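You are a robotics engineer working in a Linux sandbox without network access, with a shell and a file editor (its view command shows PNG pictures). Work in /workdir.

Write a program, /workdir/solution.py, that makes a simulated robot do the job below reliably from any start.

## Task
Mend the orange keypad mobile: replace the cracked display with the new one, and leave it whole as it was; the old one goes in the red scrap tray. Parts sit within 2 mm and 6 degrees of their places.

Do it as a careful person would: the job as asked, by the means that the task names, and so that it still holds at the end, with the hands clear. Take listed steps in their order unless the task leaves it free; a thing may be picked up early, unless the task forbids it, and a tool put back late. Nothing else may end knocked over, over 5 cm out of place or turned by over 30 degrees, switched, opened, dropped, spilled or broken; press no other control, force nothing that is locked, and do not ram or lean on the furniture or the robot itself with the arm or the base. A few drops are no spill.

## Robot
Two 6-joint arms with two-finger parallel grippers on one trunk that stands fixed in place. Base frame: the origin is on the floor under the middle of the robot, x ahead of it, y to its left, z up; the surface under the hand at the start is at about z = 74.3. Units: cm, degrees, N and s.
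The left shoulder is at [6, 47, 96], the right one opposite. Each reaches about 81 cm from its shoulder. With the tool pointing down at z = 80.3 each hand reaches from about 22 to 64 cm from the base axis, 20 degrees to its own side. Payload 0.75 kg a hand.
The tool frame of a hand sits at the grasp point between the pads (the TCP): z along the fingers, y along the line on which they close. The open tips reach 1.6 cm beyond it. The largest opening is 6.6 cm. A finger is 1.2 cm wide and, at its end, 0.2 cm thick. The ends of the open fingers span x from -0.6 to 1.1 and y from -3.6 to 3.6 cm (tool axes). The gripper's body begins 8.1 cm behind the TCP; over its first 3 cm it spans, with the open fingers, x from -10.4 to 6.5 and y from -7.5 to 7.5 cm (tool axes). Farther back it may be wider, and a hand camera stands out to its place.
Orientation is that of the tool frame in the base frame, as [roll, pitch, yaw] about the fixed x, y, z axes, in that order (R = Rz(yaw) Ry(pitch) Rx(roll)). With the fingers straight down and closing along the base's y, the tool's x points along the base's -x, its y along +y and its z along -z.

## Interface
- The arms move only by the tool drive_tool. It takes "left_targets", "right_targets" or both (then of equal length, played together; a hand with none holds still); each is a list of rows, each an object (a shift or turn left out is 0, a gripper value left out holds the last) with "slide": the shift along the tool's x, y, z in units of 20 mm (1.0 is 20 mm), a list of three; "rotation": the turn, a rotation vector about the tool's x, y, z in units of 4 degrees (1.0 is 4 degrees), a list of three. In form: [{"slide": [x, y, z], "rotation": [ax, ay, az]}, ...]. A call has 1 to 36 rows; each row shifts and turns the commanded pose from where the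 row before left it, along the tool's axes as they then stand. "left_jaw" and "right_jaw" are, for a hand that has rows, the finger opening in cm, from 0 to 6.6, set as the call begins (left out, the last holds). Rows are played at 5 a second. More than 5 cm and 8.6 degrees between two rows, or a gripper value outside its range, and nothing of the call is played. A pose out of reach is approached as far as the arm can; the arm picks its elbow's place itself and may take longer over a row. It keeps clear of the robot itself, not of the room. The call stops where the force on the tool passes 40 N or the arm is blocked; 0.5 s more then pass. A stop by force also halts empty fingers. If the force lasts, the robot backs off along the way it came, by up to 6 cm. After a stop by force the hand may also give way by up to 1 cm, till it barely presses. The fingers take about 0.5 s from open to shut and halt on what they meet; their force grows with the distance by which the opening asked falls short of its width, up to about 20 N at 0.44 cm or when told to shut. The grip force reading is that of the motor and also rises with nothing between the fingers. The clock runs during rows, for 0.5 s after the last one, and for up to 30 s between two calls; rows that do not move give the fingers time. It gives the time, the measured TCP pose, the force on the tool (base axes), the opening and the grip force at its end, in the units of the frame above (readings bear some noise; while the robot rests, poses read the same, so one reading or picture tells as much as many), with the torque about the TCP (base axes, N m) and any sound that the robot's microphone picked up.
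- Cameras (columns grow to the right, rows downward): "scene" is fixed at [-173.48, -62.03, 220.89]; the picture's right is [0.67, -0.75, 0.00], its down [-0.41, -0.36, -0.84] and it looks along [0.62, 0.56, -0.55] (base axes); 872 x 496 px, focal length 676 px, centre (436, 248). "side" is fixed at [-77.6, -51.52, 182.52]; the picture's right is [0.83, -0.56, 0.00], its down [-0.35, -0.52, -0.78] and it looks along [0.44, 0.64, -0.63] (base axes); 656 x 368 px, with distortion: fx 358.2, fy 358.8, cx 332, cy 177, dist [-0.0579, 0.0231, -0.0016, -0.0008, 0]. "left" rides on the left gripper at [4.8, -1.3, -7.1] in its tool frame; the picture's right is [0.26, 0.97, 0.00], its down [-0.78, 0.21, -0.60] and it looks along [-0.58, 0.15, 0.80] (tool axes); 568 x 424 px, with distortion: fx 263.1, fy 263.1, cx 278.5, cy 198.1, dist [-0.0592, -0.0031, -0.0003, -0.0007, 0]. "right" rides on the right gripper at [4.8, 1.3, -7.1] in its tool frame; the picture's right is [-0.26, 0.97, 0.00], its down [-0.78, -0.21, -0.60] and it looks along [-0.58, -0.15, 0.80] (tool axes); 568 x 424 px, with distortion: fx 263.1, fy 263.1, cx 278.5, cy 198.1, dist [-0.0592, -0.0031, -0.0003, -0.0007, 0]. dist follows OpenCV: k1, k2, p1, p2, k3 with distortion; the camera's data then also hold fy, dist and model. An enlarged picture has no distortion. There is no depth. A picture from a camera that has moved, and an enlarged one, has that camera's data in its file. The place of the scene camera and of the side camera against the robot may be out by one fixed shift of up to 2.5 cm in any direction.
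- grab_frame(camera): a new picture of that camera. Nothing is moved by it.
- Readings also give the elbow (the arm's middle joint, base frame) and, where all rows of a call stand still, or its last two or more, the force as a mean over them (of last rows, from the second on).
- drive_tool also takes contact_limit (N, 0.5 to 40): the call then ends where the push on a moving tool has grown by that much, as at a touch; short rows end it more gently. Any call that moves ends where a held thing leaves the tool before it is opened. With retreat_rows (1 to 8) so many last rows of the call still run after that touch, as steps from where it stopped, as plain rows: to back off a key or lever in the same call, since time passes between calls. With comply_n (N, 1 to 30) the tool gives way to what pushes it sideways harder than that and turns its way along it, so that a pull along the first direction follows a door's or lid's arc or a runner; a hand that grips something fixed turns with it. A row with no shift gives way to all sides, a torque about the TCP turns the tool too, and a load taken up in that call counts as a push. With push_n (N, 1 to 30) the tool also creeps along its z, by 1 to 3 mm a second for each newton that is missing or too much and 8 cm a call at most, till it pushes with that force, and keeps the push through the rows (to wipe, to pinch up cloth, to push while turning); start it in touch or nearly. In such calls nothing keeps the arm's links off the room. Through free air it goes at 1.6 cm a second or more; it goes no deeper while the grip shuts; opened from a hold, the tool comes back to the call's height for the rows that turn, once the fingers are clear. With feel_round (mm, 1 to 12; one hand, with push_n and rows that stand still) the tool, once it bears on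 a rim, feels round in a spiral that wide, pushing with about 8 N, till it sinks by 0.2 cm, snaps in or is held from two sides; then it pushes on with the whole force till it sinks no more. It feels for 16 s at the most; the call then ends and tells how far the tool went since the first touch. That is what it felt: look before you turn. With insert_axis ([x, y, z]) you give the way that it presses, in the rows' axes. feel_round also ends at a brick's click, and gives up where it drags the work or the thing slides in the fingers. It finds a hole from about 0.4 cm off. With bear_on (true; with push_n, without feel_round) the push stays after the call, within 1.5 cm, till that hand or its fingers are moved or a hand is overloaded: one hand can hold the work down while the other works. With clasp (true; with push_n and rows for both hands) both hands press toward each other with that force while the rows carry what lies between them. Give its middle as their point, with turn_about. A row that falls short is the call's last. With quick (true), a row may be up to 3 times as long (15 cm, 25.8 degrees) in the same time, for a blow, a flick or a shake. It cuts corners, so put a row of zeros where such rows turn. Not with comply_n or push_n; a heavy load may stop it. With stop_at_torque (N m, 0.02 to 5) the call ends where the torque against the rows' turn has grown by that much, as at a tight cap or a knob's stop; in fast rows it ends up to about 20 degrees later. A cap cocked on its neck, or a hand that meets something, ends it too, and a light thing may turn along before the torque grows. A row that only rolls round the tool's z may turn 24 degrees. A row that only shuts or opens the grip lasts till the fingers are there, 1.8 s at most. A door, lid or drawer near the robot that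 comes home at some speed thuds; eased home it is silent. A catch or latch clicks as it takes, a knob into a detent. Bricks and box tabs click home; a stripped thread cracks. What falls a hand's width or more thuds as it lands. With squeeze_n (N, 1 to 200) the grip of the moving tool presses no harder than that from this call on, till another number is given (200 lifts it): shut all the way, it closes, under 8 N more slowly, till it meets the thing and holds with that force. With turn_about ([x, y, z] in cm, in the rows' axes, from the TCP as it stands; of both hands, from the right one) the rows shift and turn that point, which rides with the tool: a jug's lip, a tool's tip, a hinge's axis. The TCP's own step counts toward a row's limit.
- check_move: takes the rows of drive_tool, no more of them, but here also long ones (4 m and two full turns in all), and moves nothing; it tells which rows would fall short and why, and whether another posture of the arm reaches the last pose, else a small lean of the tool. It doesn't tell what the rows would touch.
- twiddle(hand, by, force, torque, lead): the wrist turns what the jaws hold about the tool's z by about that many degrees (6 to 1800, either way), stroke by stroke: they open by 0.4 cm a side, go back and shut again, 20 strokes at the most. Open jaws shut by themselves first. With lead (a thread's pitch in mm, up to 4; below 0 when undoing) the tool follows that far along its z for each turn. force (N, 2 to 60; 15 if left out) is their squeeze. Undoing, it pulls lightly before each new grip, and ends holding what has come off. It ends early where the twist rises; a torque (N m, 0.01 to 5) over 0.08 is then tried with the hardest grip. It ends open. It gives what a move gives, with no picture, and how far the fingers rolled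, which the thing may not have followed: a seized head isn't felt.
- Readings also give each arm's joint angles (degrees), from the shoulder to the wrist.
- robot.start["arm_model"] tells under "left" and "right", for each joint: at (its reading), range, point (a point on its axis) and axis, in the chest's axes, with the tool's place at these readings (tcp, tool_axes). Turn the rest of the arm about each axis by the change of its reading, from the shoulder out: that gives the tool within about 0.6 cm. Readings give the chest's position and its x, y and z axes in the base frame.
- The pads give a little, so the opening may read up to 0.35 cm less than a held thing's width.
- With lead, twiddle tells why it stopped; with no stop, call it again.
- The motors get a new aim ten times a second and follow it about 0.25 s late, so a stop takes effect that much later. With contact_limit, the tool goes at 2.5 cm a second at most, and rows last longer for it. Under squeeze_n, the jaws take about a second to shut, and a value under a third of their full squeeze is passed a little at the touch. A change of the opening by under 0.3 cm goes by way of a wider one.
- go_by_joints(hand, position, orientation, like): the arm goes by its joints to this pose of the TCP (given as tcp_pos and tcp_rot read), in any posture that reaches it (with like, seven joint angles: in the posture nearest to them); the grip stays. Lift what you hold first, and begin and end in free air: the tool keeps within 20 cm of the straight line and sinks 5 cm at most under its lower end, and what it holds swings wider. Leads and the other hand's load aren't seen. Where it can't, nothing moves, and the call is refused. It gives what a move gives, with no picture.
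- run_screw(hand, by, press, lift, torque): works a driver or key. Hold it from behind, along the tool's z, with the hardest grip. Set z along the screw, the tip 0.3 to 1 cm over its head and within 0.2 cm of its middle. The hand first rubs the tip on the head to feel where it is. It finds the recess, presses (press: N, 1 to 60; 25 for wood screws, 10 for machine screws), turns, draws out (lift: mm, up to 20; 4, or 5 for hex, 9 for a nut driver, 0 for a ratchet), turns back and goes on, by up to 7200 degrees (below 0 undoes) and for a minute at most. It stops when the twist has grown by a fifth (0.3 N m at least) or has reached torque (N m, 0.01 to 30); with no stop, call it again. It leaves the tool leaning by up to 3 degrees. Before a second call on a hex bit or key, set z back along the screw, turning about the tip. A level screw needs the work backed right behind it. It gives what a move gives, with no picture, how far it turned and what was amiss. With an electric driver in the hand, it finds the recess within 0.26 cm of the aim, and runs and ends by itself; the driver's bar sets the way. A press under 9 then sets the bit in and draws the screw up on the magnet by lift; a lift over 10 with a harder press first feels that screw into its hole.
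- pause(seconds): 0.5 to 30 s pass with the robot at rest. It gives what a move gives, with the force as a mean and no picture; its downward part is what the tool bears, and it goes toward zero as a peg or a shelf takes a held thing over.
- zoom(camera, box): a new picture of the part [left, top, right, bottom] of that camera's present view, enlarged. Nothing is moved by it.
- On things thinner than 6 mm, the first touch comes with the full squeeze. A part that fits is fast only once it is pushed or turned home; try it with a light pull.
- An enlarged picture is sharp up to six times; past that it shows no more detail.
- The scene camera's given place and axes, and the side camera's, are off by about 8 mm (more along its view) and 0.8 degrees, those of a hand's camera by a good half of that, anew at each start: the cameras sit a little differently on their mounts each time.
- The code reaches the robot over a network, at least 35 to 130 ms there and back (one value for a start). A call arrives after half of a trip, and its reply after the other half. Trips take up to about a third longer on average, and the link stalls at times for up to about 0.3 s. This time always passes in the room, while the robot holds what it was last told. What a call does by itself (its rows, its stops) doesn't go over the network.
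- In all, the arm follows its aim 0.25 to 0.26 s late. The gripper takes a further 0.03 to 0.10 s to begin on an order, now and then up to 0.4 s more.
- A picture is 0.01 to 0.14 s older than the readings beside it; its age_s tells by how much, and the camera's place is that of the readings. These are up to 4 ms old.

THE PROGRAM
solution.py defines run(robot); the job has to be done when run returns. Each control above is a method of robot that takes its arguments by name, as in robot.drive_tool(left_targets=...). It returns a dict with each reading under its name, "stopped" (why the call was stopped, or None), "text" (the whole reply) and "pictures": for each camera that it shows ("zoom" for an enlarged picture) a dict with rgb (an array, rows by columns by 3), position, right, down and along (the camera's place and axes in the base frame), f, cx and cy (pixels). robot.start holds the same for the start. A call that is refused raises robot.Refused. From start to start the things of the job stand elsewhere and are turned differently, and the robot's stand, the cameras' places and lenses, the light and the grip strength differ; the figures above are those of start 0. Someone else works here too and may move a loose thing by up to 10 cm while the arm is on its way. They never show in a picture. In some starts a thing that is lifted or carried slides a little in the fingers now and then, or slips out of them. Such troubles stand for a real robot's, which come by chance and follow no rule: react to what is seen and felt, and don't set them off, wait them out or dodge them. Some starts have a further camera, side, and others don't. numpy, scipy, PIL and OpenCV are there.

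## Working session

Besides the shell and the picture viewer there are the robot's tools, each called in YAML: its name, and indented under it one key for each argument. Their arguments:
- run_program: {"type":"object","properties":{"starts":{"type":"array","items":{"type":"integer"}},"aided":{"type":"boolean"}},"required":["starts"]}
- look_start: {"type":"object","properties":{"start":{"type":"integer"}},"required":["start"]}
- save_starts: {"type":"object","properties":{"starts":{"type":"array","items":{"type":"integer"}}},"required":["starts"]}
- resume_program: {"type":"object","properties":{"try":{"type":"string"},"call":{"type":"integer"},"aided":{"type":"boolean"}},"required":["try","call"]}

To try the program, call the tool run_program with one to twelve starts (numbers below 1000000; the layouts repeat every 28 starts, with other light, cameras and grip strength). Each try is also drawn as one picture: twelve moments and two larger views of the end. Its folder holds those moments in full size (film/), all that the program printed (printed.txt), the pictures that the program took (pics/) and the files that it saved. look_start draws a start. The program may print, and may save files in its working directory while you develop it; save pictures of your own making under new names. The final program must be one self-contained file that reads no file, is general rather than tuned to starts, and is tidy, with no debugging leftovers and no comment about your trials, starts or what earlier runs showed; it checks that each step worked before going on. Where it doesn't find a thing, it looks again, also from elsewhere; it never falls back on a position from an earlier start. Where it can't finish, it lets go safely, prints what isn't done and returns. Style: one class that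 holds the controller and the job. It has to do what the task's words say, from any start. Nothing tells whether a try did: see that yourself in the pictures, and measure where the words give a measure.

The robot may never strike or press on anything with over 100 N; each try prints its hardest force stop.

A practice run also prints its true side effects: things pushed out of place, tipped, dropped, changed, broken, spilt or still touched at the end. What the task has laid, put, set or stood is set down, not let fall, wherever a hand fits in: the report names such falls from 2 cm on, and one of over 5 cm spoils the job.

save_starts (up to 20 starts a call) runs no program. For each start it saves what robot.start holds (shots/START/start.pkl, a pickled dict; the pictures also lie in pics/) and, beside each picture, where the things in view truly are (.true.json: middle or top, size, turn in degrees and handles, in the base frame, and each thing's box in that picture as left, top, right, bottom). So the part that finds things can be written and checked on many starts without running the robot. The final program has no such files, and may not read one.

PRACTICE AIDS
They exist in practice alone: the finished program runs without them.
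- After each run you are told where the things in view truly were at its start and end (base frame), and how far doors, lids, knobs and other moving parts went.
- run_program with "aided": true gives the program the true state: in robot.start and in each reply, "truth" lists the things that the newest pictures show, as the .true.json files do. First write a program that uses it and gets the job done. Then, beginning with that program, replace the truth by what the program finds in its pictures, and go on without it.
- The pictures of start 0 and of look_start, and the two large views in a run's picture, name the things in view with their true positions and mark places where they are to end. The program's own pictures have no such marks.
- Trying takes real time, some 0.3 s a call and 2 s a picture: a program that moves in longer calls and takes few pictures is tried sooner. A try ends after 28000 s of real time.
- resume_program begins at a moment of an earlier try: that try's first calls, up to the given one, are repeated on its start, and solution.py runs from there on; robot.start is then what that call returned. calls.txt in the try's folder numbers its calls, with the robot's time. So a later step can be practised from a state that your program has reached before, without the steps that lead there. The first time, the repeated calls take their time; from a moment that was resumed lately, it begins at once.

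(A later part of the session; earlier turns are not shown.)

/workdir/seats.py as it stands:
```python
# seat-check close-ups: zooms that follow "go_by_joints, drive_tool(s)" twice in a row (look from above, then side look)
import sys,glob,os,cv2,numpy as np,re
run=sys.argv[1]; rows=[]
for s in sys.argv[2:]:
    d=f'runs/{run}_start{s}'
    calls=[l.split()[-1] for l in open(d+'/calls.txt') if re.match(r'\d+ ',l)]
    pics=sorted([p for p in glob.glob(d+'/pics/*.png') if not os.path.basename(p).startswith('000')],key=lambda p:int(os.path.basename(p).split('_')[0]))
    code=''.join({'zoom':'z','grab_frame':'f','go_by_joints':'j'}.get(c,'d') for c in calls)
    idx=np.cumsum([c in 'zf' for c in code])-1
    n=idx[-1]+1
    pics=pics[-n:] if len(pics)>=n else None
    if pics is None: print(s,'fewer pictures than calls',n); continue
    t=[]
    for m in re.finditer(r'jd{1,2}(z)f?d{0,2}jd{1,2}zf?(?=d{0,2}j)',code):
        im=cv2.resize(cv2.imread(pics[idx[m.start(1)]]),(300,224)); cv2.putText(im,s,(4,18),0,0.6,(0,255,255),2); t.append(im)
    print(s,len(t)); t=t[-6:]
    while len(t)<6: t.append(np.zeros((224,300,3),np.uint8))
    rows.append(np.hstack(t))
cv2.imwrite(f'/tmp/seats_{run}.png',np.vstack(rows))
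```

View /tmp/seats_050.png

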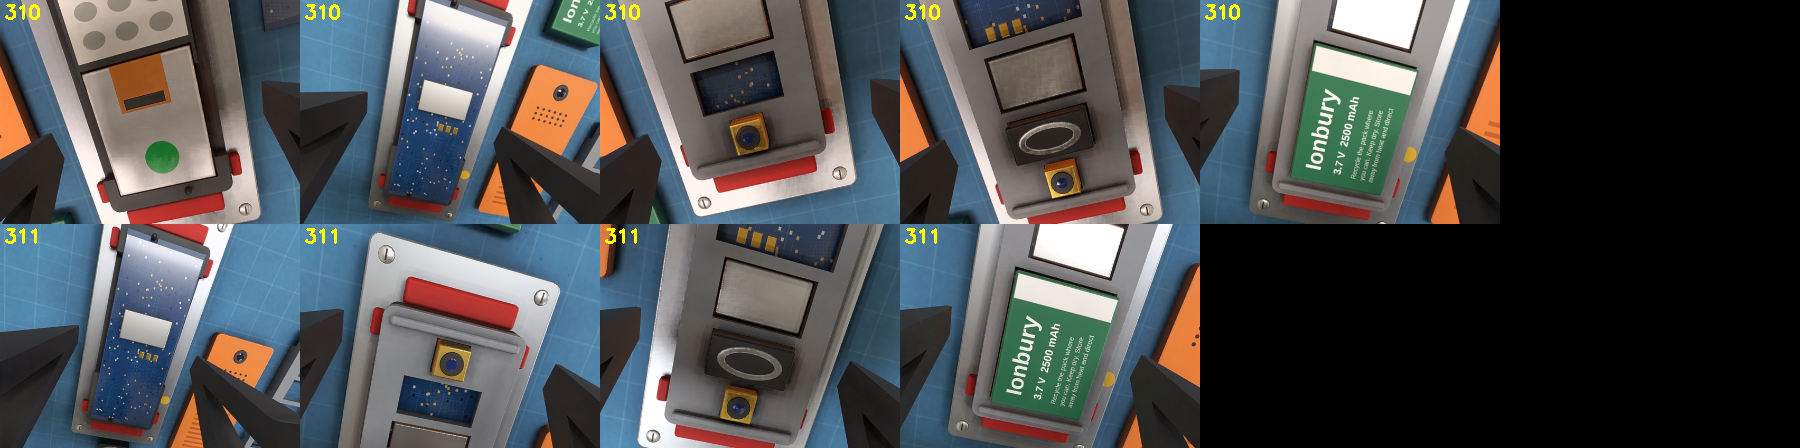

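run_program:
  starts: [312,313,314,315,316,317,318,319,320,321,322,323]

```text
start 312: the program ran to its end; ended at 698 s after 643 calls; force stops 0; side effects: none; picture: runs/051_start312/film.png
truly, at the start (base frame, cm): new display middle [44.3, -15.7, 75.3], turned -77.0 degrees; front shell middle [45.0, 4.0, 76.9], turned -90.0 degrees; grey middle frame middle [45.0, 4.0, 77.3], turned -90.0 degrees; orange back cover middle [45.0, 4.0, 78.2], turned -90.0 degrees; red scrap tray top [32.0, -16.0, 74.7], turned -93.0 degrees; red scrap tray middle [32.0, -16.0, 75.5], turned -93.0 degrees; white spray pump middle [28.5, -34.3, 78.7], turned -90.0 degrees; yellow cloth middle [46.0, -37.5, 75.5]
truly, at the end (base frame, cm): new display middle [45.0, 0.8, 76.9], turned -90.0 degrees; blue main board middle [45.0, 4.0, 77.4], turned -90.0 degrees; green phone battery middle [45.0, 6.9, 77.8], turned -90.0 degrees; black speaker box middle [44.9, 0.6, 77.8], turned -90.0 degrees; camera module middle [44.9, -1.2, 77.8], turned -90.0 degrees; front shell middle [45.0, 4.0, 76.9], turned -90.0 degrees; grey middle frame middle [45.0, 4.0, 77.3], turned -90.0 degrees; orange back cover middle [45.0, 4.0, 78.2], turned -90.0 degrees; cracked display middle [32.0, -16.0, 75.0], turned -93.0 degrees; red scrap tray top [32.0, -16.0, 74.7], turned -93.0 degrees; white spray pump middle [28.5, -34.3, 78.7], turned -90.0 degrees; yellow cloth middle [46.0, -37.5, 75.5]; red scrap tray middle [32.0, -16.0, 75.5], turned -93.0 degrees
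Trying again: the fingers do not get to the new display.
Trying again: the fingers do not get to the new display.
The new display is in, the phone is closed and the cracked display lies in the tray.

start 313: the program ran to its end; ended at 777 s after 775 calls; force stops 0; side effects: none; picture: runs/051_start313/film.png
truly, at the start (base frame, cm): new display middle [50.1, -10.1, 75.4], turned -88.0 degrees; front shell middle [50.0, 9.0, 76.9], turned -90.0 degrees; grey middle frame middle [50.0, 9.0, 77.3], turned -90.0 degrees; orange back cover middle [50.0, 9.0, 78.2], turned -90.0 degrees; red scrap tray top [37.0, -11.0, 74.7], turned -93.0 degrees; white spray pump middle [33.5, -29.3, 78.7], turned -90.0 degrees; red scrap tray middle [37.0, -11.0, 75.5], turned -93.0 degrees; yellow cloth middle [51.0, -32.5, 75.5]
truly, at the end (base frame, cm): new display middle [50.0, 5.8, 76.9], turned -90.0 degrees; blue main board middle [50.0, 9.0, 77.4], turned -90.0 degrees; green phone battery middle [50.0, 11.9, 77.8], turned -90.0 degrees; black speaker box middle [49.9, 5.6, 77.8], turned -90.0 degrees; camera module middle [49.9, 3.8, 77.8], turned -90.0 degrees; front shell middle [50.0, 9.0, 76.9], turned -90.0 degrees; grey middle frame middle [50.0, 9.0, 77.3], turned -90.0 degrees; orange back cover middle [50.0, 9.0, 78.2], turned -90.0 degrees; cracked display middle [37.1, -10.8, 75.0], turned -93.0 degrees; red scrap tray top [36.9, -11.0, 74.7], turned -93.0 degrees; white spray pump middle [33.5, -29.3, 78.7], turned -90.0 degrees; yellow cloth middle [51.0, -32.5, 75.5]; red scrap tray middle [36.9, -11.0, 75.5], turned -93.0 degrees
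The new display is in, the phone is closed and the cracked display lies in the tray.

start 314: the program ran to its end; ended at 648 s after 636 calls; force stops 0; side effects: none; picture: runs/051_start314/film.png
truly, at the start (base frame, cm): new display middle [51.0, -4.9, 74.6], turned -113.0 degrees; front shell middle [45.0, 9.0, 76.9], turned -90.0 degrees; grey middle frame middle [45.0, 9.0, 77.3], turned -90.0 degrees; orange back cover middle [45.0, 9.0, 78.2], turned -90.0 degrees; red scrap tray top [32.0, -11.0, 74.7], turned -93.0 degrees; white spray pump middle [28.5, -29.3, 78.7], turned -90.0 degrees; red scrap tray middle [32.0, -11.0, 75.5], turned -93.0 degrees; yellow cloth middle [46.0, -32.5, 75.5]
truly, at the end (base frame, cm): new display middle [45.0, 5.8, 76.9], turned -90.0 degrees; blue main board middle [45.0, 9.0, 77.4], turned -90.0 degrees; green phone battery middle [45.0, 11.9, 77.8], turned -90.0 degrees; black speaker box middle [45.0, 5.6, 77.8], turned -90.0 degrees; camera module middle [45.0, 3.8, 77.8], turned -90.0 degrees; grey middle frame middle [45.0, 9.0, 77.3], turned -90.0 degrees; orange back cover middle [45.0, 9.0, 78.2], turned -90.0 degrees; cracked display middle [32.0, -10.9, 75.0], turned -93.0 degrees; red scrap tray top [32.0, -11.0, 74.7], turned -93.0 degrees; white spray pump middle [28.5, -29.3, 78.7], turned -90.0 degrees; yellow cloth middle [46.0, -32.5, 75.5]; red scrap tray middle [32.0, -11.0, 75.5], turned -93.0 degrees
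The new display is in, the phone is closed and the cracked display lies in the tray.

start 315: the program ran to its end; ended at 669 s after 609 calls; force stops 0; side effects: none; picture: runs/051_start315/film.png
truly, at the start (base frame, cm): new display middle [50.7, -11.9, 75.1], turned -94.0 degrees; front shell middle [45.0, 4.0, 76.9], turned -90.0 degrees; grey middle frame middle [45.0, 4.0, 77.3], turned -90.0 degrees; orange back cover middle [45.0, 4.0, 78.2], turned -90.0 degrees; red scrap tray top [37.6, -14.2, 74.7], turned 88.0 degrees; red scrap tray middle [37.6, -14.2, 75.5], turned 88.0 degrees; white spray pump middle [28.5, -34.3, 78.7], turned -90.0 degrees; yellow cloth middle [46.0, -37.5, 75.5]
truly, at the end (base frame, cm): new display middle [45.0, 0.7, 76.9], turned -90.0 degrees; blue main board middle [45.0, 4.0, 77.4], turned -90.0 degrees; green phone battery middle [45.0, 6.9, 77.8], turned -90.0 degrees; black speaker box middle [45.0, 0.6, 77.8], turned -89.0 degrees; camera module middle [45.0, -1.2, 77.8], turned -90.0 degrees; front shell middle [45.0, 4.0, 76.9], turned -90.0 degrees; grey middle frame middle [45.0, 4.0, 77.3], turned -90.0 degrees; orange back cover middle [45.0, 4.0, 78.2], turned -90.0 degrees; cracked display middle [37.6, -14.2, 75.0], turned -92.0 degrees; red scrap tray top [37.6, -14.2, 74.7], turned 88.0 degrees; white spray pump middle [28.5, -34.3, 78.7], turned -90.0 degrees; yellow cloth middle [46.0, -37.5, 75.5]; red scrap tray middle [37.6, -14.2, 75.5], turned 88.0 degrees
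Trying again: the middle frame slipped out of the fingers.
The new display is in, the phone is closed and the cracked display lies in the tray.

start 316: the program ran to its end; ended at 642 s after 620 calls; force stops 0; side effects: none; picture: runs/051_start316/film.png
truly, at the start (base frame, cm): new display middle [43.0, -13.7, 75.0], turned -94.0 degrees; front shell middle [45.0, 4.0, 76.9], turned -90.0 degrees; grey middle frame middle [45.0, 4.0, 77.3], turned -90.0 degrees; orange back cover middle [45.0, 4.0, 78.2], turned -90.0 degrees; red scrap tray top [32.0, -16.0, 74.7], turned -93.0 degrees; red scrap tray middle [32.0, -16.0, 75.5], turned -93.0 degrees; white spray pump middle [28.5, -34.3, 78.7], turned -90.0 degrees; yellow cloth middle [46.0, -37.5, 75.5]; phone repair leaflet middle [71.0, 9.9, 87.3], turned -88.0 degrees
truly, at the end (base frame, cm): new display middle [45.0, 0.7, 76.9], turned -90.0 degrees; orange back cover middle [45.0, 4.0, 78.2], turned -90.0 degrees; cracked display middle [32.1, -15.9, 75.0], turned -94.0 degrees; red scrap tray top [31.9, -16.0, 74.7], turned -93.0 degrees; white spray pump middle [28.5, -34.3, 78.7], turned -90.0 degrees; yellow cloth middle [46.0, -37.5, 75.5]; red scrap tray middle [31.9, -16.0, 75.5], turned -93.0 degrees
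The new display is in, the phone is closed and the cracked display lies in the tray.

start 317: the program ran to its end; ended at 648 s after 620 calls; force stops 0; side effects: none; picture: runs/051_start317/film.png
truly, at the start (base frame, cm): new display middle [49.4, -18.7, 75.1], turned -102.0 degrees; front shell middle [45.0, 4.0, 76.9], turned -90.0 degrees; grey middle frame middle [45.0, 4.0, 77.3], turned -90.0 degrees; orange back cover middle [45.0, 4.0, 78.2], turned -90.0 degrees; red scrap tray top [32.0, -16.0, 74.7], turned -93.0 degrees; red scrap tray middle [32.0, -16.0, 75.5], turned -93.0 degrees; white spray pump middle [28.5, -34.3, 78.7], turned -90.0 degrees; yellow cloth middle [46.0, -37.5, 75.5]; phone repair leaflet middle [71.7, 9.9, 87.3], turned -94.0 degrees
truly, at the end (base frame, cm): new display middle [45.0, 0.8, 76.9], turned -90.0 degrees; blue main board middle [45.0, 4.0, 77.4], turned -90.0 degrees; green phone battery middle [45.0, 6.9, 77.8], turned -90.0 degrees; black speaker box middle [45.0, 0.6, 77.8], turned -90.0 degrees; camera module middle [45.0, -1.2, 77.8], turned -90.0 degrees; front shell middle [45.0, 4.0, 76.9], turned -90.0 degrees; grey middle frame middle [45.0, 4.0, 77.3], turned -90.0 degrees; orange back cover middle [45.0, 4.0, 78.2], turned -90.0 degrees; cracked display middle [31.8, -16.1, 75.0], turned -93.0 degrees; red scrap tray top [31.8, -16.0, 74.7], turned -93.0 degrees; white spray pump middle [28.5, -34.3, 78.7], turned -90.0 degrees; yellow cloth middle [46.0, -37.5, 75.5]; red scrap tray middle [31.8, -16.0, 75.5], turned -93.0 degrees
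The new display is in, the phone is closed and the cracked display lies in the tray.

start 318: the program ran to its end; ended at 616 s after 599 calls; force stops 0; side effects: none; picture: runs/051_start318/film.png
truly, at the start (base frame, cm): new display middle [54.8, -8.8, 74.6], turned -91.0 degrees; front shell middle [45.0, 4.0, 76.9], turned -90.0 degrees; grey middle frame middle [45.0, 4.0, 77.3], turned -90.0 degrees; orange back cover middle [45.0, 4.0, 78.2], turned -90.0 degrees; red scrap tray top [32.0, -16.0, 74.7], turned -93.0 degrees; red scrap tray middle [32.0, -16.0, 75.5], turned -93.0 degrees; white spray pump middle [28.5, -34.3, 78.7], turned -90.0 degrees; yellow cloth middle [46.0, -37.5, 75.5]
truly, at the end (base frame, cm): new display middle [45.0, 0.7, 76.9], turned -90.0 degrees; blue main board middle [45.0, 4.0, 77.4], turned -90.0 degrees; green phone battery middle [45.0, 6.9, 77.8], turned -90.0 degrees; black speaker box middle [45.0, 0.5, 77.8], turned -90.0 degrees; camera module middle [45.0, -1.2, 77.8], turned -91.0 degrees; front shell middle [45.0, 4.0, 76.9], turned -90.0 degrees; grey middle frame middle [45.0, 4.0, 77.3], turned -90.0 degrees; orange back cover middle [45.0, 4.0, 78.2], turned -90.0 degrees; cracked display middle [32.0, -16.0, 75.0], turned -94.0 degrees; red scrap tray top [31.8, -16.0, 74.7], turned -93.0 degrees; white spray pump middle [28.5, -34.3, 78.7], turned -90.0 degrees; yellow cloth middle [46.0, -37.5, 75.5]; red scrap tray middle [31.8, -16.0, 75.5], turned -93.0 degrees
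The new display is in, the phone is closed and the cracked display lies in the tray.

start 319: the program ran to its end; ended at 602 s after 609 calls; force stops 0; side effects: none; picture: runs/051_start319/film.png
truly, at the start (base frame, cm): new display middle [41.4, -22.7, 74.6], turned -97.0 degrees; front shell middle [45.0, -1.0, 76.9], turned -90.0 degrees; grey middle frame middle [45.0, -1.0, 77.3], turned -90.0 degrees; orange back cover middle [45.0, -1.0, 78.2], turned -90.0 degrees; red scrap tray top [32.0, -21.0, 74.7], turned -93.0 degrees; red scrap tray middle [32.0, -21.0, 75.5], turned -93.0 degrees; white spray pump middle [28.5, -39.3, 78.7], turned -90.0 degrees; yellow cloth middle [46.0, -42.5, 75.5]; phone repair leaflet middle [71.3, -6.9, 87.3], turned -87.0 degrees
truly, at the end (base frame, cm): new display middle [45.0, -4.2, 76.9], turned -90.0 degrees; blue main board middle [45.0, -1.0, 77.4], turned -90.0 degrees; green phone battery middle [45.0, 1.9, 77.8], turned -90.0 degrees; black speaker box middle [44.9, -4.4, 77.8], turned -90.0 degrees; camera module middle [44.9, -6.2, 77.8], turned -90.0 degrees; front shell middle [45.0, -1.0, 76.9], turned -90.0 degrees; grey middle frame middle [45.0, -1.0, 77.3], turned -90.0 degrees; orange back cover middle [45.0, -1.0, 78.2], turned -90.0 degrees; cracked display middle [32.0, -21.0, 75.0], turned -93.0 degrees; red scrap tray top [32.0, -21.0, 74.7], turned -93.0 degrees; white spray pump middle [28.5, -39.3, 78.7], turned -90.0 degrees; red scrap tray middle [32.0, -21.0, 75.5], turned -93.0 degrees; yellow cloth middle [46.0, -42.5, 75.5]
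Trying again: the fingers do not get to the new display.
The new display is in, the phone is closed and the cracked display lies in the tray.

start 320: the program ran to its end; ended at 690 s after 624 calls; force stops 0; side effects: none; picture: runs/051_start320/film.png
truly, at the start (base frame, cm): new display middle [51.3, -12.0, 75.2], turned -103.0 degrees; front shell middle [45.0, 4.0, 76.9], turned -90.0 degrees; grey middle frame middle [45.0, 4.0, 77.3], turned -90.0 degrees; orange back cover middle [45.0, 4.0, 78.2], turned -90.0 degrees; red scrap tray top [32.0, -16.0, 74.7], turned -93.0 degrees; red scrap tray middle [32.0, -16.0, 75.5], turned -93.0 degrees; white spray pump middle [28.5, -34.3, 78.7], turned -90.0 degrees; yellow cloth middle [46.0, -37.5, 75.5]
truly, at the end (base frame, cm): new display middle [45.0, 0.8, 76.9], turned -90.0 degrees; blue main board middle [45.0, 4.0, 77.4], turned -90.0 degrees; green phone battery middle [45.0, 6.9, 77.8], turned -90.0 degrees; black speaker box middle [44.9, 0.5, 77.8], turned -90.0 degrees; camera module middle [44.9, -1.3, 77.8], turned -90.0 degrees; front shell middle [45.0, 4.0, 76.9], turned -90.0 degrees; grey middle frame middle [45.0, 4.0, 77.3], turned -90.0 degrees; orange back cover middle [45.0, 4.0, 78.2], turned -90.0 degrees; cracked display middle [31.9, -15.9, 75.0], turned -93.0 degrees; red scrap tray top [31.8, -16.0, 74.7], turned -93.0 degrees; white spray pump middle [28.5, -34.3, 78.7], turned -90.0 degrees; yellow cloth middle [46.0, -37.5, 75.5]; red scrap tray middle [31.8, -16.0, 75.5], turned -93.0 degrees
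The new display is in, the phone is closed and the cracked display lies in the tray.

start 321: the program ran to its end; ended at 587 s after 559 calls; force stops 0; side effects: none; picture: runs/051_start321/film.png
truly, at the start (base frame, cm): new display middle [44.4, -15.9, 75.0], turned -109.0 degrees; front shell middle [45.0, -1.0, 76.9], turned -90.0 degrees; grey middle frame middle [45.0, -1.0, 77.3], turned -90.0 degrees; orange back cover middle [45.0, -1.0, 78.2], turned -90.0 degrees; red scrap tray top [32.0, -21.0, 74.7], turned -93.0 degrees; red scrap tray middle [32.0, -21.0, 75.5], turned -93.0 degrees; white spray pump middle [28.5, -39.3, 78.7], turned -90.0 degrees; phone repair leaflet middle [72.9, -8.5, 87.3], turned -95.0 degrees; yellow cloth middle [46.0, -42.5, 75.5]
truly, at the end (base frame, cm): new display middle [45.0, -4.2, 76.9], turned -90.0 degrees; front shell middle [45.0, -1.0, 76.9], turned -90.0 degrees; grey middle frame middle [45.0, -1.0, 77.3], turned -90.0 degrees; orange back cover middle [45.0, -1.0, 78.2], turned -90.0 degrees; cracked display middle [31.9, -20.9, 75.0], turned -93.0 degrees; red scrap tray top [32.0, -21.0, 74.7], turned -93.0 degrees; white spray pump middle [28.5, -39.3, 78.7], turned -90.0 degrees; red scrap tray middle [32.0, -21.0, 75.5], turned -93.0 degrees; yellow cloth middle [46.0, -42.5, 75.5]
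The new display is in, the phone is closed and the cracked display lies in the tray.

start 322: the program ran to its end; ended at 667 s after 634 calls; force stops 0; side effects: none; picture: runs/051_start322/film.png
truly, at the start (base frame, cm): new display middle [43.1, -17.9, 75.1], turned -113.0 degrees; front shell middle [45.0, 4.0, 76.9], turned -90.0 degrees; grey middle frame middle [45.0, 4.0, 77.3], turned -90.0 degrees; orange back cover middle [45.0, 4.0, 78.2], turned -90.0 degrees; red scrap tray top [32.0, -16.0, 74.7], turned -93.0 degrees; white spray pump middle [28.5, -34.3, 78.7], turned -90.0 degrees; red scrap tray middle [32.0, -16.0, 75.5], turned -93.0 degrees; yellow cloth middle [46.0, -37.5, 75.5]
truly, at the end (base frame, cm): new display middle [45.0, 0.7, 76.9], turned -90.0 degrees; blue main board middle [45.0, 4.0, 77.4], turned -90.0 degrees; green phone battery middle [45.0, 6.9, 77.8], turned -90.0 degrees; black speaker box middle [45.0, 0.6, 77.8], turned -90.0 degrees; camera module middle [45.0, -1.2, 77.8], turned -90.0 degrees; front shell middle [45.0, 4.0, 76.9], turned -90.0 degrees; grey middle frame middle [45.0, 4.0, 77.3], turned -90.0 degrees; orange back cover middle [45.0, 4.0, 78.2], turned -90.0 degrees; cracked display middle [32.0, -15.8, 75.0], turned -93.0 degrees; red scrap tray top [31.8, -16.0, 74.7], turned -93.0 degrees; white spray pump middle [28.5, -34.3, 78.7], turned -90.0 degrees; yellow cloth middle [46.0, -37.5, 75.5]; red scrap tray middle [31.8, -16.0, 75.5], turned -93.0 degrees
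The new display is in, the phone is closed and the cracked display lies in the tray.

start 323: the program ran to its end; ended at 648 s after 605 calls; force stops 0; side effects: none; picture: runs/051_start323/film.png
truly, at the start (base frame, cm): new display middle [41.0, -20.0, 74.6], turned -86.0 degrees; front shell middle [45.0, -1.0, 76.9], turned -90.0 degrees; grey middle frame middle [45.0, -1.0, 77.3], turned -90.0 degrees; orange back cover middle [45.0, -1.0, 78.2], turned -90.0 degrees; red scrap tray top [32.0, -21.0, 74.7], turned -93.0 degrees; red scrap tray middle [32.0, -21.0, 75.5], turned -93.0 degrees; white spray pump middle [28.5, -39.3, 78.7], turned -90.0 degrees; yellow cloth middle [46.0, -42.5, 75.5]; phone repair leaflet middle [72.8, 2.9, 87.3], turned -92.0 degrees
truly, at the end (base frame, cm): new display middle [45.0, -4.2, 76.9], turned -90.0 degrees; blue main board middle [45.0, -1.0, 77.4], turned -90.0 degrees; green phone battery middle [45.0, 1.9, 77.8], turned -90.0 degrees; black speaker box middle [45.0, -4.4, 77.8], turned -91.0 degrees; camera module middle [44.9, -6.2, 77.8], turned -90.0 degrees; grey middle frame middle [45.0, -1.0, 77.3], turned -90.0 degrees; orange back cover middle [45.0, -1.0, 78.2], turned -90.0 degrees; cracked display middle [32.1, -21.0, 75.0], turned -93.0 degrees; red scrap tray top [32.1, -21.0, 74.7], turned -93.0 degrees; white spray pump middle [28.5, -39.3, 78.7], turned -90.0 degrees; red scrap tray middle [32.1, -21.0, 75.5], turned -93.0 degrees; yellow cloth middle [46.0, -42.5, 75.5]
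The new display is in, the phone is closed and the cracked display lies in the tray.
```

```bash
cd /workdir && python3 seats.py 051 316 321
```

```text
316 5
321 4
```

View /tmp/seats_051.png

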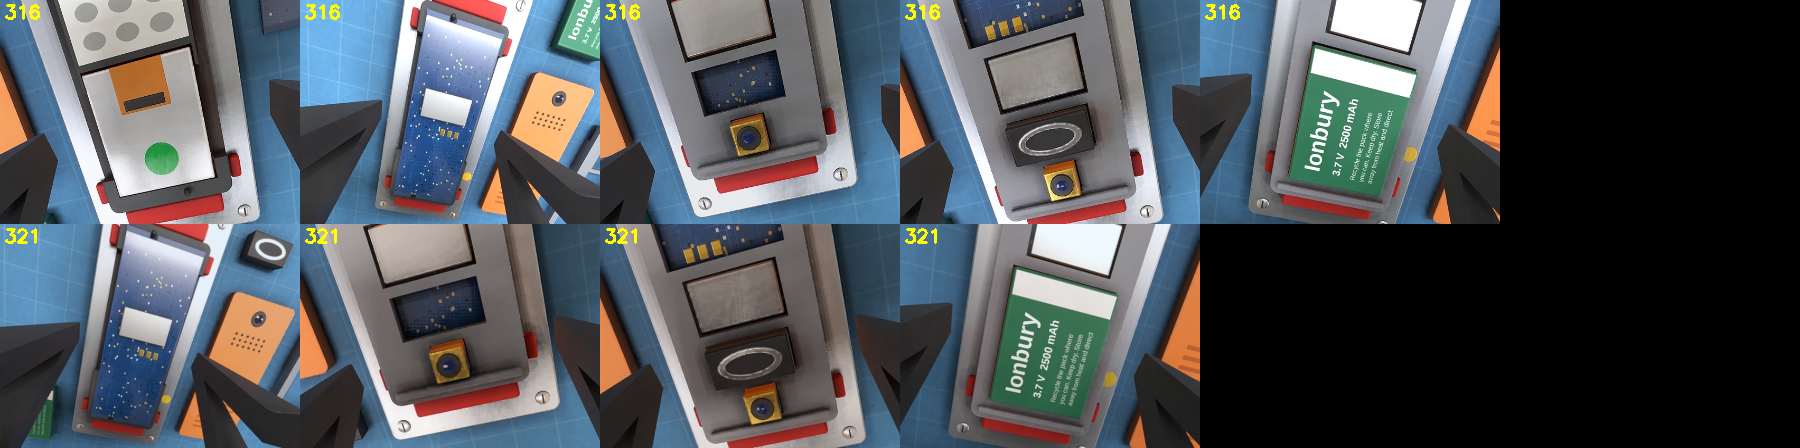

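run_program:
  starts: [324,325,326,327,4001,15002,26003,137004,348005,559006,770007,981008]

```text
start 324: the program ran to its end; ended at 152 s after 109 calls; force stops 0; side effects: none; picture: runs/052_start324/film.png
truly, at the start (base frame, cm): new display middle [55.8, -19.8, 74.6], turned -91.0 degrees; front shell middle [50.0, -6.0, 76.9], turned -90.0 degrees; grey middle frame middle [50.0, -6.0, 77.3], turned -90.0 degrees; orange back cover middle [50.0, -6.0, 78.2], turned -90.0 degrees; red scrap tray top [44.1, -25.9, 74.7], turned -90.0 degrees; red scrap tray middle [44.1, -25.9, 75.5], turned -90.0 degrees; white spray pump middle [33.5, -44.3, 78.7], turned -90.0 degrees; yellow cloth middle [51.0, -47.5, 75.5]
truly, at the end (base frame, cm): new display middle [55.8, -19.8, 74.6], turned -91.0 degrees; front shell middle [50.0, -6.0, 76.9], turned -90.0 degrees; grey middle frame middle [50.0, -6.0, 77.3], turned -90.0 degrees; orange back cover middle [50.0, -6.0, 78.2], turned -90.0 degrees; red scrap tray top [44.1, -25.9, 74.7], turned -90.0 degrees; red scrap tray middle [44.1, -25.9, 75.5], turned -90.0 degrees; white spray pump middle [33.5, -44.3, 78.7], turned -90.0 degrees; yellow cloth middle [51.0, -47.5, 75.5]; phone repair leaflet middle [76.6, -1.2, 87.3], turned -92.0 degrees
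Trying again: there is no way to move the back cover.
Trying again: there is no way to move the back cover.
Trying again: there is no way to move the back cover.
Trying again: there is no way to move the back cover.
Trying again: there is no way to move the back cover.
Trying again: there is no way to move the back cover.
Trying again: there is no way to move the back cover.
Trying again: there is no way to move the back cover.
Trying again: there is no way to move the back cover.
Trying again: there is no way to move the back cover.
Trying again: there is no way to move the back cover.
Trying again: there is no way to move the back cover.
Trying again: there is no way to move the back cover.
Trying again: there is no way to move the back cover.
Trying again: there is no way to move the back cover.
Not finished: there is no way to move the back cover. Not in place: cracked display, new display.
The hand could not be taken clear: a move is out of the right arm's reach.

start 325: the program ran to its end; ended at 668 s after 597 calls; force stops 0; side effects: none; picture: runs/052_start325/film.png
truly, at the start (base frame, cm): new display middle [51.3, -5.2, 75.0], turned -123.0 degrees; front shell middle [45.0, 9.0, 76.9], turned -90.0 degrees; grey middle frame middle [45.0, 9.0, 77.3], turned -90.0 degrees; orange back cover middle [45.0, 9.0, 78.2], turned -90.0 degrees; red scrap tray top [32.0, -11.0, 74.7], turned -93.0 degrees; white spray pump middle [28.5, -29.3, 78.7], turned -90.0 degrees; red scrap tray middle [32.0, -11.0, 75.5], turned -93.0 degrees; yellow cloth middle [46.0, -32.5, 75.5]; phone repair leaflet middle [73.6, 5.0, 87.3], turned -96.0 degrees
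truly, at the end (base frame, cm): new display middle [45.0, 5.8, 76.9], turned -90.0 degrees; front shell middle [45.0, 9.0, 76.9], turned -90.0 degrees; grey middle frame middle [45.0, 9.0, 77.3], turned -90.0 degrees; orange back cover middle [45.0, 9.0, 78.2], turned -90.0 degrees; cracked display middle [31.9, -10.9, 75.0], turned -93.0 degrees; red scrap tray top [31.9, -11.0, 74.7], turned -93.0 degrees; white spray pump middle [28.5, -29.3, 78.7], turned -90.0 degrees; yellow cloth middle [46.0, -32.5, 75.5]; red scrap tray middle [31.9, -11.0, 75.5], turned -93.0 degrees
The new display is in, the phone is closed and the cracked display lies in the tray.

start 326: the program ran to its end; ended at 844 s after 749 calls; force stops 0; side effects: none; picture: runs/052_start326/film.png
truly, at the start (base frame, cm): new display middle [49.2, -11.6, 75.1], turned -95.0 degrees; front shell middle [45.0, 4.0, 76.9], turned -90.0 degrees; grey middle frame middle [45.0, 4.0, 77.3], turned -90.0 degrees; orange back cover middle [45.0, 4.0, 78.2], turned -90.0 degrees; red scrap tray top [32.0, -16.0, 74.7], turned -93.0 degrees; red scrap tray middle [32.0, -16.0, 75.5], turned -93.0 degrees; white spray pump middle [28.5, -34.3, 78.7], turned -90.0 degrees
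truly, at the end (base frame, cm): new display middle [45.0, 0.8, 76.9], turned -90.0 degrees; blue main board middle [45.0, 4.0, 77.4], turned -90.0 degrees; green phone battery middle [44.9, 6.9, 77.8], turned -90.0 degrees; black speaker box middle [45.0, 0.6, 77.8], turned -90.0 degrees; camera module middle [45.0, -1.2, 77.8], turned -90.0 degrees; front shell middle [45.0, 4.0, 76.9], turned -90.0 degrees; grey middle frame middle [45.0, 4.0, 77.3], turned -90.0 degrees; orange back cover middle [45.0, 4.0, 78.2], turned -90.0 degrees; cracked display middle [32.0, -15.9, 75.0], turned -93.0 degrees; red scrap tray top [31.9, -16.0, 74.7], turned -93.0 degrees; white spray pump middle [28.5, -34.3, 78.7], turned -90.0 degrees; yellow cloth middle [46.0, -37.5, 75.5]; red scrap tray middle [31.9, -16.0, 75.5], turned -93.0 degrees
Trying again: the camera module is not where it was.
The new display is in, the phone is closed and the cracked display lies in the tray.

start 327: the program ran to its end; ended at 625 s after 607 calls; force stops 0; side effects: none; picture: runs/052_start327/film.png
truly, at the start (base frame, cm): new display middle [52.8, -20.7, 75.1], turned -100.0 degrees; front shell middle [45.0, -1.0, 76.9], turned -90.0 degrees; grey middle frame middle [45.0, -1.0, 77.3], turned -90.0 degrees; orange back cover middle [45.0, -1.0, 78.2], turned -90.0 degrees; red scrap tray top [32.0, -21.0, 74.7], turned -93.0 degrees; red scrap tray middle [32.0, -21.0, 75.5], turned -93.0 degrees; white spray pump middle [28.5, -39.3, 78.7], turned -90.0 degrees; yellow cloth middle [46.0, -42.5, 75.5]
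truly, at the end (base frame, cm): new display middle [45.0, -4.3, 76.9], turned -90.0 degrees; blue main board middle [45.0, -1.0, 77.4], turned -90.0 degrees; green phone battery middle [45.0, 1.9, 77.8], turned -90.0 degrees; black speaker box middle [44.9, -4.5, 77.8], turned -90.0 degrees; camera module middle [45.0, -6.2, 77.8], turned -91.0 degrees; front shell middle [45.0, -1.0, 76.9], turned -90.0 degrees; grey middle frame middle [45.0, -1.0, 77.3], turned -90.0 degrees; orange back cover middle [45.0, -1.0, 78.2], turned -90.0 degrees; cracked display middle [32.1, -20.9, 75.0], turned -93.0 degrees; red scrap tray top [31.8, -21.0, 74.7], turned -93.0 degrees; white spray pump middle [28.5, -39.3, 78.7], turned -90.0 degrees; red scrap tray middle [31.8, -21.0, 75.5], turned -93.0 degrees; yellow cloth middle [46.0, -42.5, 75.5]
The new display is in, the phone is closed and the cracked display lies in the tray.

start 4001: the program ran to its end; ended at 623 s after 590 calls; force stops 0; side effects: none; picture: runs/052_start4001/film.png
truly, at the start (base frame, cm): new display middle [44.7, -12.2, 75.2], turned -78.0 degrees; front shell middle [45.0, 4.0, 76.9], turned -90.0 degrees; grey middle frame middle [45.0, 4.0, 77.3], turned -90.0 degrees; orange back cover middle [45.0, 4.0, 78.2], turned -90.0 degrees; red scrap tray top [32.0, -16.0, 74.7], turned -93.0 degrees; white spray pump middle [28.5, -34.3, 78.7], turned -90.0 degrees; red scrap tray middle [32.0, -16.0, 75.5], turned -93.0 degrees; yellow cloth middle [46.0, -37.5, 75.5]; phone repair leaflet middle [73.8, 9.4, 87.3], turned -84.0 degrees
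truly, at the end (base frame, cm): new display middle [45.0, 0.7, 76.9], turned -90.0 degrees; blue main board middle [45.0, 4.0, 77.4], turned -90.0 degrees; green phone battery middle [45.0, 6.9, 77.8], turned -90.0 degrees; black speaker box middle [45.0, 0.6, 77.8], turned -90.0 degrees; camera module middle [45.0, -1.2, 77.8], turned -91.0 degrees; front shell middle [45.0, 4.0, 76.9], turned -90.0 degrees; grey middle frame middle [45.0, 4.0, 77.3], turned -90.0 degrees; orange back cover middle [45.0, 4.0, 78.2], turned -90.0 degrees; cracked display middle [32.4, -15.8, 75.0], turned -93.0 degrees; red scrap tray top [32.3, -15.9, 74.7], turned -93.0 degrees; white spray pump middle [28.5, -34.3, 78.7], turned -90.0 degrees; yellow cloth middle [46.0, -37.5, 75.5]; red scrap tray middle [32.3, -15.9, 75.5], turned -93.0 degrees
The new display is in, the phone is closed and the cracked display lies in the tray.

start 15002: the program ran to its end; ended at 713 s after 743 calls; force stops 0; side effects: none; picture: runs/052_start15002/film.png
truly, at the start (base frame, cm): new display middle [52.9, -28.4, 75.1], turned -90.0 degrees; front shell middle [50.0, -6.0, 76.9], turned -90.0 degrees; grey middle frame middle [50.0, -6.0, 77.3], turned -90.0 degrees; orange back cover middle [50.0, -6.0, 78.2], turned -90.0 degrees; red scrap tray top [37.0, -26.0, 74.7], turned -93.0 degrees; red scrap tray middle [37.0, -26.0, 75.5], turned -93.0 degrees; white spray pump middle [33.5, -44.3, 78.7], turned -90.0 degrees; yellow cloth middle [51.0, -47.5, 75.5]; phone repair leaflet middle [79.8, -16.5, 87.3], turned -84.0 degrees
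truly, at the end (base frame, cm): new display middle [50.0, -9.3, 76.9], turned -90.0 degrees; front shell middle [50.0, -6.0, 76.9], turned -90.0 degrees; grey middle frame middle [50.0, -6.0, 77.3], turned -90.0 degrees; orange back cover middle [50.0, -6.0, 78.2], turned -90.0 degrees; cracked display middle [37.1, -26.0, 75.0], turned -93.0 degrees; red scrap tray top [37.2, -26.0, 74.7], turned -93.0 degrees; white spray pump middle [33.5, -44.3, 78.7], turned -90.0 degrees; red scrap tray middle [37.2, -26.0, 75.5], turned -93.0 degrees; yellow cloth middle [51.0, -47.5, 75.5]
The new display is in, the phone is closed and the cracked display lies in the tray.

start 26003: the program ran to its end; ended at 590 s after 601 calls; force stops 0; side effects: none; picture: runs/052_start26003/film.png
truly, at the start (base frame, cm): new display middle [52.8, -20.7, 75.1], turned -100.0 degrees; front shell middle [45.0, -1.0, 76.9], turned -90.0 degrees; grey middle frame middle [45.0, -1.0, 77.3], turned -90.0 degrees; orange back cover middle [45.0, -1.0, 78.2], turned -90.0 degrees; red scrap tray top [32.0, -21.0, 74.7], turned -93.0 degrees; red scrap tray middle [32.0, -21.0, 75.5], turned -93.0 degrees; white spray pump middle [28.5, -39.3, 78.7], turned -90.0 degrees; yellow cloth middle [46.0, -42.5, 75.5]
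truly, at the end (base frame, cm): new display middle [45.0, -4.3, 76.9], turned -90.0 degrees; blue main board middle [45.0, -1.0, 77.4], turned -90.0 degrees; green phone battery middle [45.0, 1.9, 77.8], turned -90.0 degrees; black speaker box middle [44.9, -4.4, 77.8], turned -90.0 degrees; camera module middle [44.9, -6.2, 77.8], turned -91.0 degrees; front shell middle [45.0, -1.0, 76.9], turned -90.0 degrees; grey middle frame middle [45.0, -1.0, 77.3], turned -91.0 degrees; orange back cover middle [45.0, -1.0, 78.2], turned -90.0 degrees; cracked display middle [32.1, -21.0, 75.0], turned -93.0 degrees; red scrap tray top [32.2, -20.9, 74.7], turned -93.0 degrees; white spray pump middle [28.5, -39.3, 78.7], turned -90.0 degrees; red scrap tray middle [32.2, -20.9, 75.5], turned -93.0 degrees; yellow cloth middle [46.0, -42.5, 75.5]
The new display is in, the phone is closed and the cracked display lies in the tray.

start 137004: the program ran to its end; ended at 650 s after 558 calls; force stops 0; side effects: none; picture: runs/052_start137004/film.png
truly, at the start (base frame, cm): new display middle [51.1, -11.9, 75.1], turned -89.0 degrees; front shell middle [45.0, 4.0, 76.9], turned -90.0 degrees; grey middle frame middle [45.0, 4.0, 77.3], turned -90.0 degrees; orange back cover middle [45.0, 4.0, 78.2], turned -90.0 degrees; red scrap tray top [38.8, -16.1, 74.7], turned 89.0 degrees; red scrap tray middle [38.8, -16.1, 75.5], turned 89.0 degrees; white spray pump middle [28.5, -34.3, 78.7], turned -90.0 degrees; yellow cloth middle [46.0, -37.5, 75.5]; phone repair leaflet middle [71.2, -4.8, 87.3], turned -91.0 degrees
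truly, at the end (base frame, cm): new display middle [45.0, 0.8, 76.9], turned -90.0 degrees; blue main board middle [45.0, 4.0, 77.4], turned -90.0 degrees; green phone battery middle [45.0, 6.9, 77.8], turned -90.0 degrees; black speaker box middle [45.0, 0.6, 77.8], turned -90.0 degrees; camera module middle [44.9, -1.2, 77.8], turned -90.0 degrees; front shell middle [45.0, 4.0, 76.9], turned -90.0 degrees; grey middle frame middle [45.0, 4.0, 77.3], turned -90.0 degrees; orange back cover middle [45.0, 4.0, 78.2], turned -90.0 degrees; cracked display middle [38.7, -16.1, 75.0], turned -91.0 degrees; red scrap tray top [38.7, -16.2, 74.7], turned 89.0 degrees; white spray pump middle [28.5, -34.3, 78.7], turned -90.0 degrees; yellow cloth middle [46.0, -37.5, 75.5]; red scrap tray middle [38.7, -16.2, 75.5], turned 89.0 degrees
The new display is in, the phone is closed and the cracked display lies in the tray.

start 348005: the program ran to its end; ended at 690 s after 634 calls; force stops 0; side effects: none; picture: runs/052_start348005/film.png
truly, at the start (base frame, cm): new display middle [57.7, -18.9, 74.6], turned -57.0 degrees; front shell middle [50.0, -6.0, 76.9], turned -90.0 degrees; grey middle frame middle [50.0, -6.0, 77.3], turned -90.0 degrees; orange back cover middle [50.0, -6.0, 78.2], turned -90.0 degrees; red scrap tray top [43.0, -26.9, 74.7], turned 95.0 degrees; white spray pump middle [33.5, -44.3, 78.7], turned -90.0 degrees; red scrap tray middle [43.0, -26.9, 75.5], turned 95.0 degrees; yellow cloth middle [51.0, -47.5, 75.5]
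truly, at the end (base frame, cm): new display middle [50.0, -9.3, 76.9], turned -90.0 degrees; front shell middle [50.0, -6.0, 76.9], turned -90.0 degrees; grey middle frame middle [50.0, -6.0, 77.3], turned -90.0 degrees; orange back cover middle [50.0, -6.0, 78.2], turned -90.0 degrees; cracked display middle [43.3, -26.8, 75.0], turned -85.0 degrees; red scrap tray top [43.4, -26.8, 74.7], turned 95.0 degrees; white spray pump middle [33.5, -44.3, 78.7], turned -90.0 degrees; red scrap tray middle [43.4, -26.8, 75.5], turned 95.0 degrees; yellow cloth middle [51.0, -47.5, 75.5]
The new display is in, the phone is closed and the cracked display lies in the tray.

start 559006: the program ran to its end; ended at 724 s after 661 calls; force stops 0; side effects: none; picture: runs/052_start559006/film.png
truly, at the start (base frame, cm): new display middle [43.1, -17.9, 75.1], turned -113.0 degrees; front shell middle [45.0, 4.0, 76.9], turned -90.0 degrees; grey middle frame middle [45.0, 4.0, 77.3], turned -90.0 degrees; orange back cover middle [45.0, 4.0, 78.2], turned -90.0 degrees; red scrap tray top [32.0, -16.0, 74.7], turned -93.0 degrees; red scrap tray middle [32.0, -16.0, 75.5], turned -93.0 degrees; white spray pump middle [28.5, -34.3, 78.7], turned -90.0 degrees; yellow cloth middle [46.0, -37.5, 75.5]
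truly, at the end (base frame, cm): new display middle [45.0, 0.8, 76.9], turned -90.0 degrees; blue main board middle [45.0, 4.0, 77.4], turned -90.0 degrees; green phone battery middle [45.0, 6.9, 77.8], turned -90.0 degrees; black speaker box middle [44.9, 0.6, 77.8], turned -90.0 degrees; camera module middle [44.9, -1.2, 77.8], turned -90.0 degrees; front shell middle [45.0, 4.0, 76.9], turned -90.0 degrees; grey middle frame middle [45.0, 4.0, 77.3], turned -90.0 degrees; orange back cover middle [45.0, 4.0, 78.2], turned -90.0 degrees; cracked display middle [32.2, -15.9, 75.0], turned -93.0 degrees; red scrap tray top [32.0, -16.0, 74.7], turned -93.0 degrees; white spray pump middle [28.5, -34.3, 78.7], turned -90.0 degrees; yellow cloth middle [46.0, -37.5, 75.5]; red scrap tray middle [32.0, -16.0, 75.5], turned -93.0 degrees
The new display is in, the phone is closed and the cracked display lies in the tray.

start 770007: the program ran to its end; ended at 654 s after 610 calls; force stops 0; side effects: none; picture: runs/052_start770007/film.png
truly, at the start (base frame, cm): new display middle [50.7, -11.9, 75.1], turned -94.0 degrees; front shell middle [45.0, 4.0, 76.9], turned -90.0 degrees; grey middle frame middle [45.0, 4.0, 77.3], turned -90.0 degrees; orange back cover middle [45.0, 4.0, 78.2], turned -90.0 degrees; red scrap tray top [37.6, -14.2, 74.7], turned 88.0 degrees; red scrap tray middle [37.6, -14.2, 75.5], turned 88.0 degrees; white spray pump middle [28.5, -34.3, 78.7], turned -90.0 degrees; yellow cloth middle [46.0, -37.5, 75.5]
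truly, at the end (base frame, cm): grey middle frame middle [45.0, 4.0, 77.3], turned -90.0 degrees; orange back cover middle [45.0, 4.0, 78.2], turned -90.0 degrees; cracked display middle [37.8, -14.2, 75.0], turned -92.0 degrees; red scrap tray top [38.0, -14.1, 74.7], turned 88.0 degrees; white spray pump middle [28.5, -34.3, 78.7], turned -90.0 degrees; yellow cloth middle [46.0, -37.5, 75.5]; red scrap tray middle [38.0, -14.1, 75.5], turned 88.0 degrees
Trying again: the battery slipped out of the fingers.
The new display is in, the phone is closed and the cracked display lies in the tray.

start 981008: the program ran to its end; ended at 628 s after 601 calls; force stops 0; side effects: none; picture: runs/052_start981008/film.png
truly, at the start (base frame, cm): new display middle [51.1, -11.9, 75.1], turned -89.0 degrees; front shell middle [45.0, 4.0, 76.9], turned -90.0 degrees; grey middle frame middle [45.0, 4.0, 77.3], turned -90.0 degrees; orange back cover middle [45.0, 4.0, 78.2], turned -90.0 degrees; red scrap tray top [38.8, -16.1, 74.7], turned 89.0 degrees; red scrap tray middle [38.8, -16.1, 75.5], turned 89.0 degrees; white spray pump middle [28.5, -34.3, 78.7], turned -90.0 degrees; yellow cloth middle [46.0, -37.5, 75.5]; phone repair leaflet middle [71.2, -4.8, 87.3], turned -91.0 degrees
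truly, at the end (base frame, cm): new display middle [45.0, 0.8, 76.9], turned -90.0 degrees; blue main board middle [45.0, 4.0, 77.4], turned -90.0 degrees; green phone battery middle [45.0, 6.9, 77.8], turned -90.0 degrees; black speaker box middle [45.0, 0.6, 77.8], turned -90.0 degrees; camera module middle [45.1, -1.2, 77.8], turned -89.0 degrees; front shell middle [45.0, 4.0, 76.9], turned -90.0 degrees; grey middle frame middle [45.0, 4.0, 77.3], turned -90.0 degrees; orange back cover middle [45.0, 4.0, 78.2], turned -90.0 degrees; cracked display middle [38.8, -16.0, 75.0], turned -92.0 degrees; red scrap tray top [38.6, -16.1, 74.7], turned 89.0 degrees; white spray pump middle [28.5, -34.3, 78.7], turned -90.0 degrees; yellow cloth middle [46.0, -37.5, 75.5]; red scrap tray middle [38.6, -16.1, 75.5], turned 89.0 degrees
The new display is in, the phone is closed and the cracked display lies in the tray.
```

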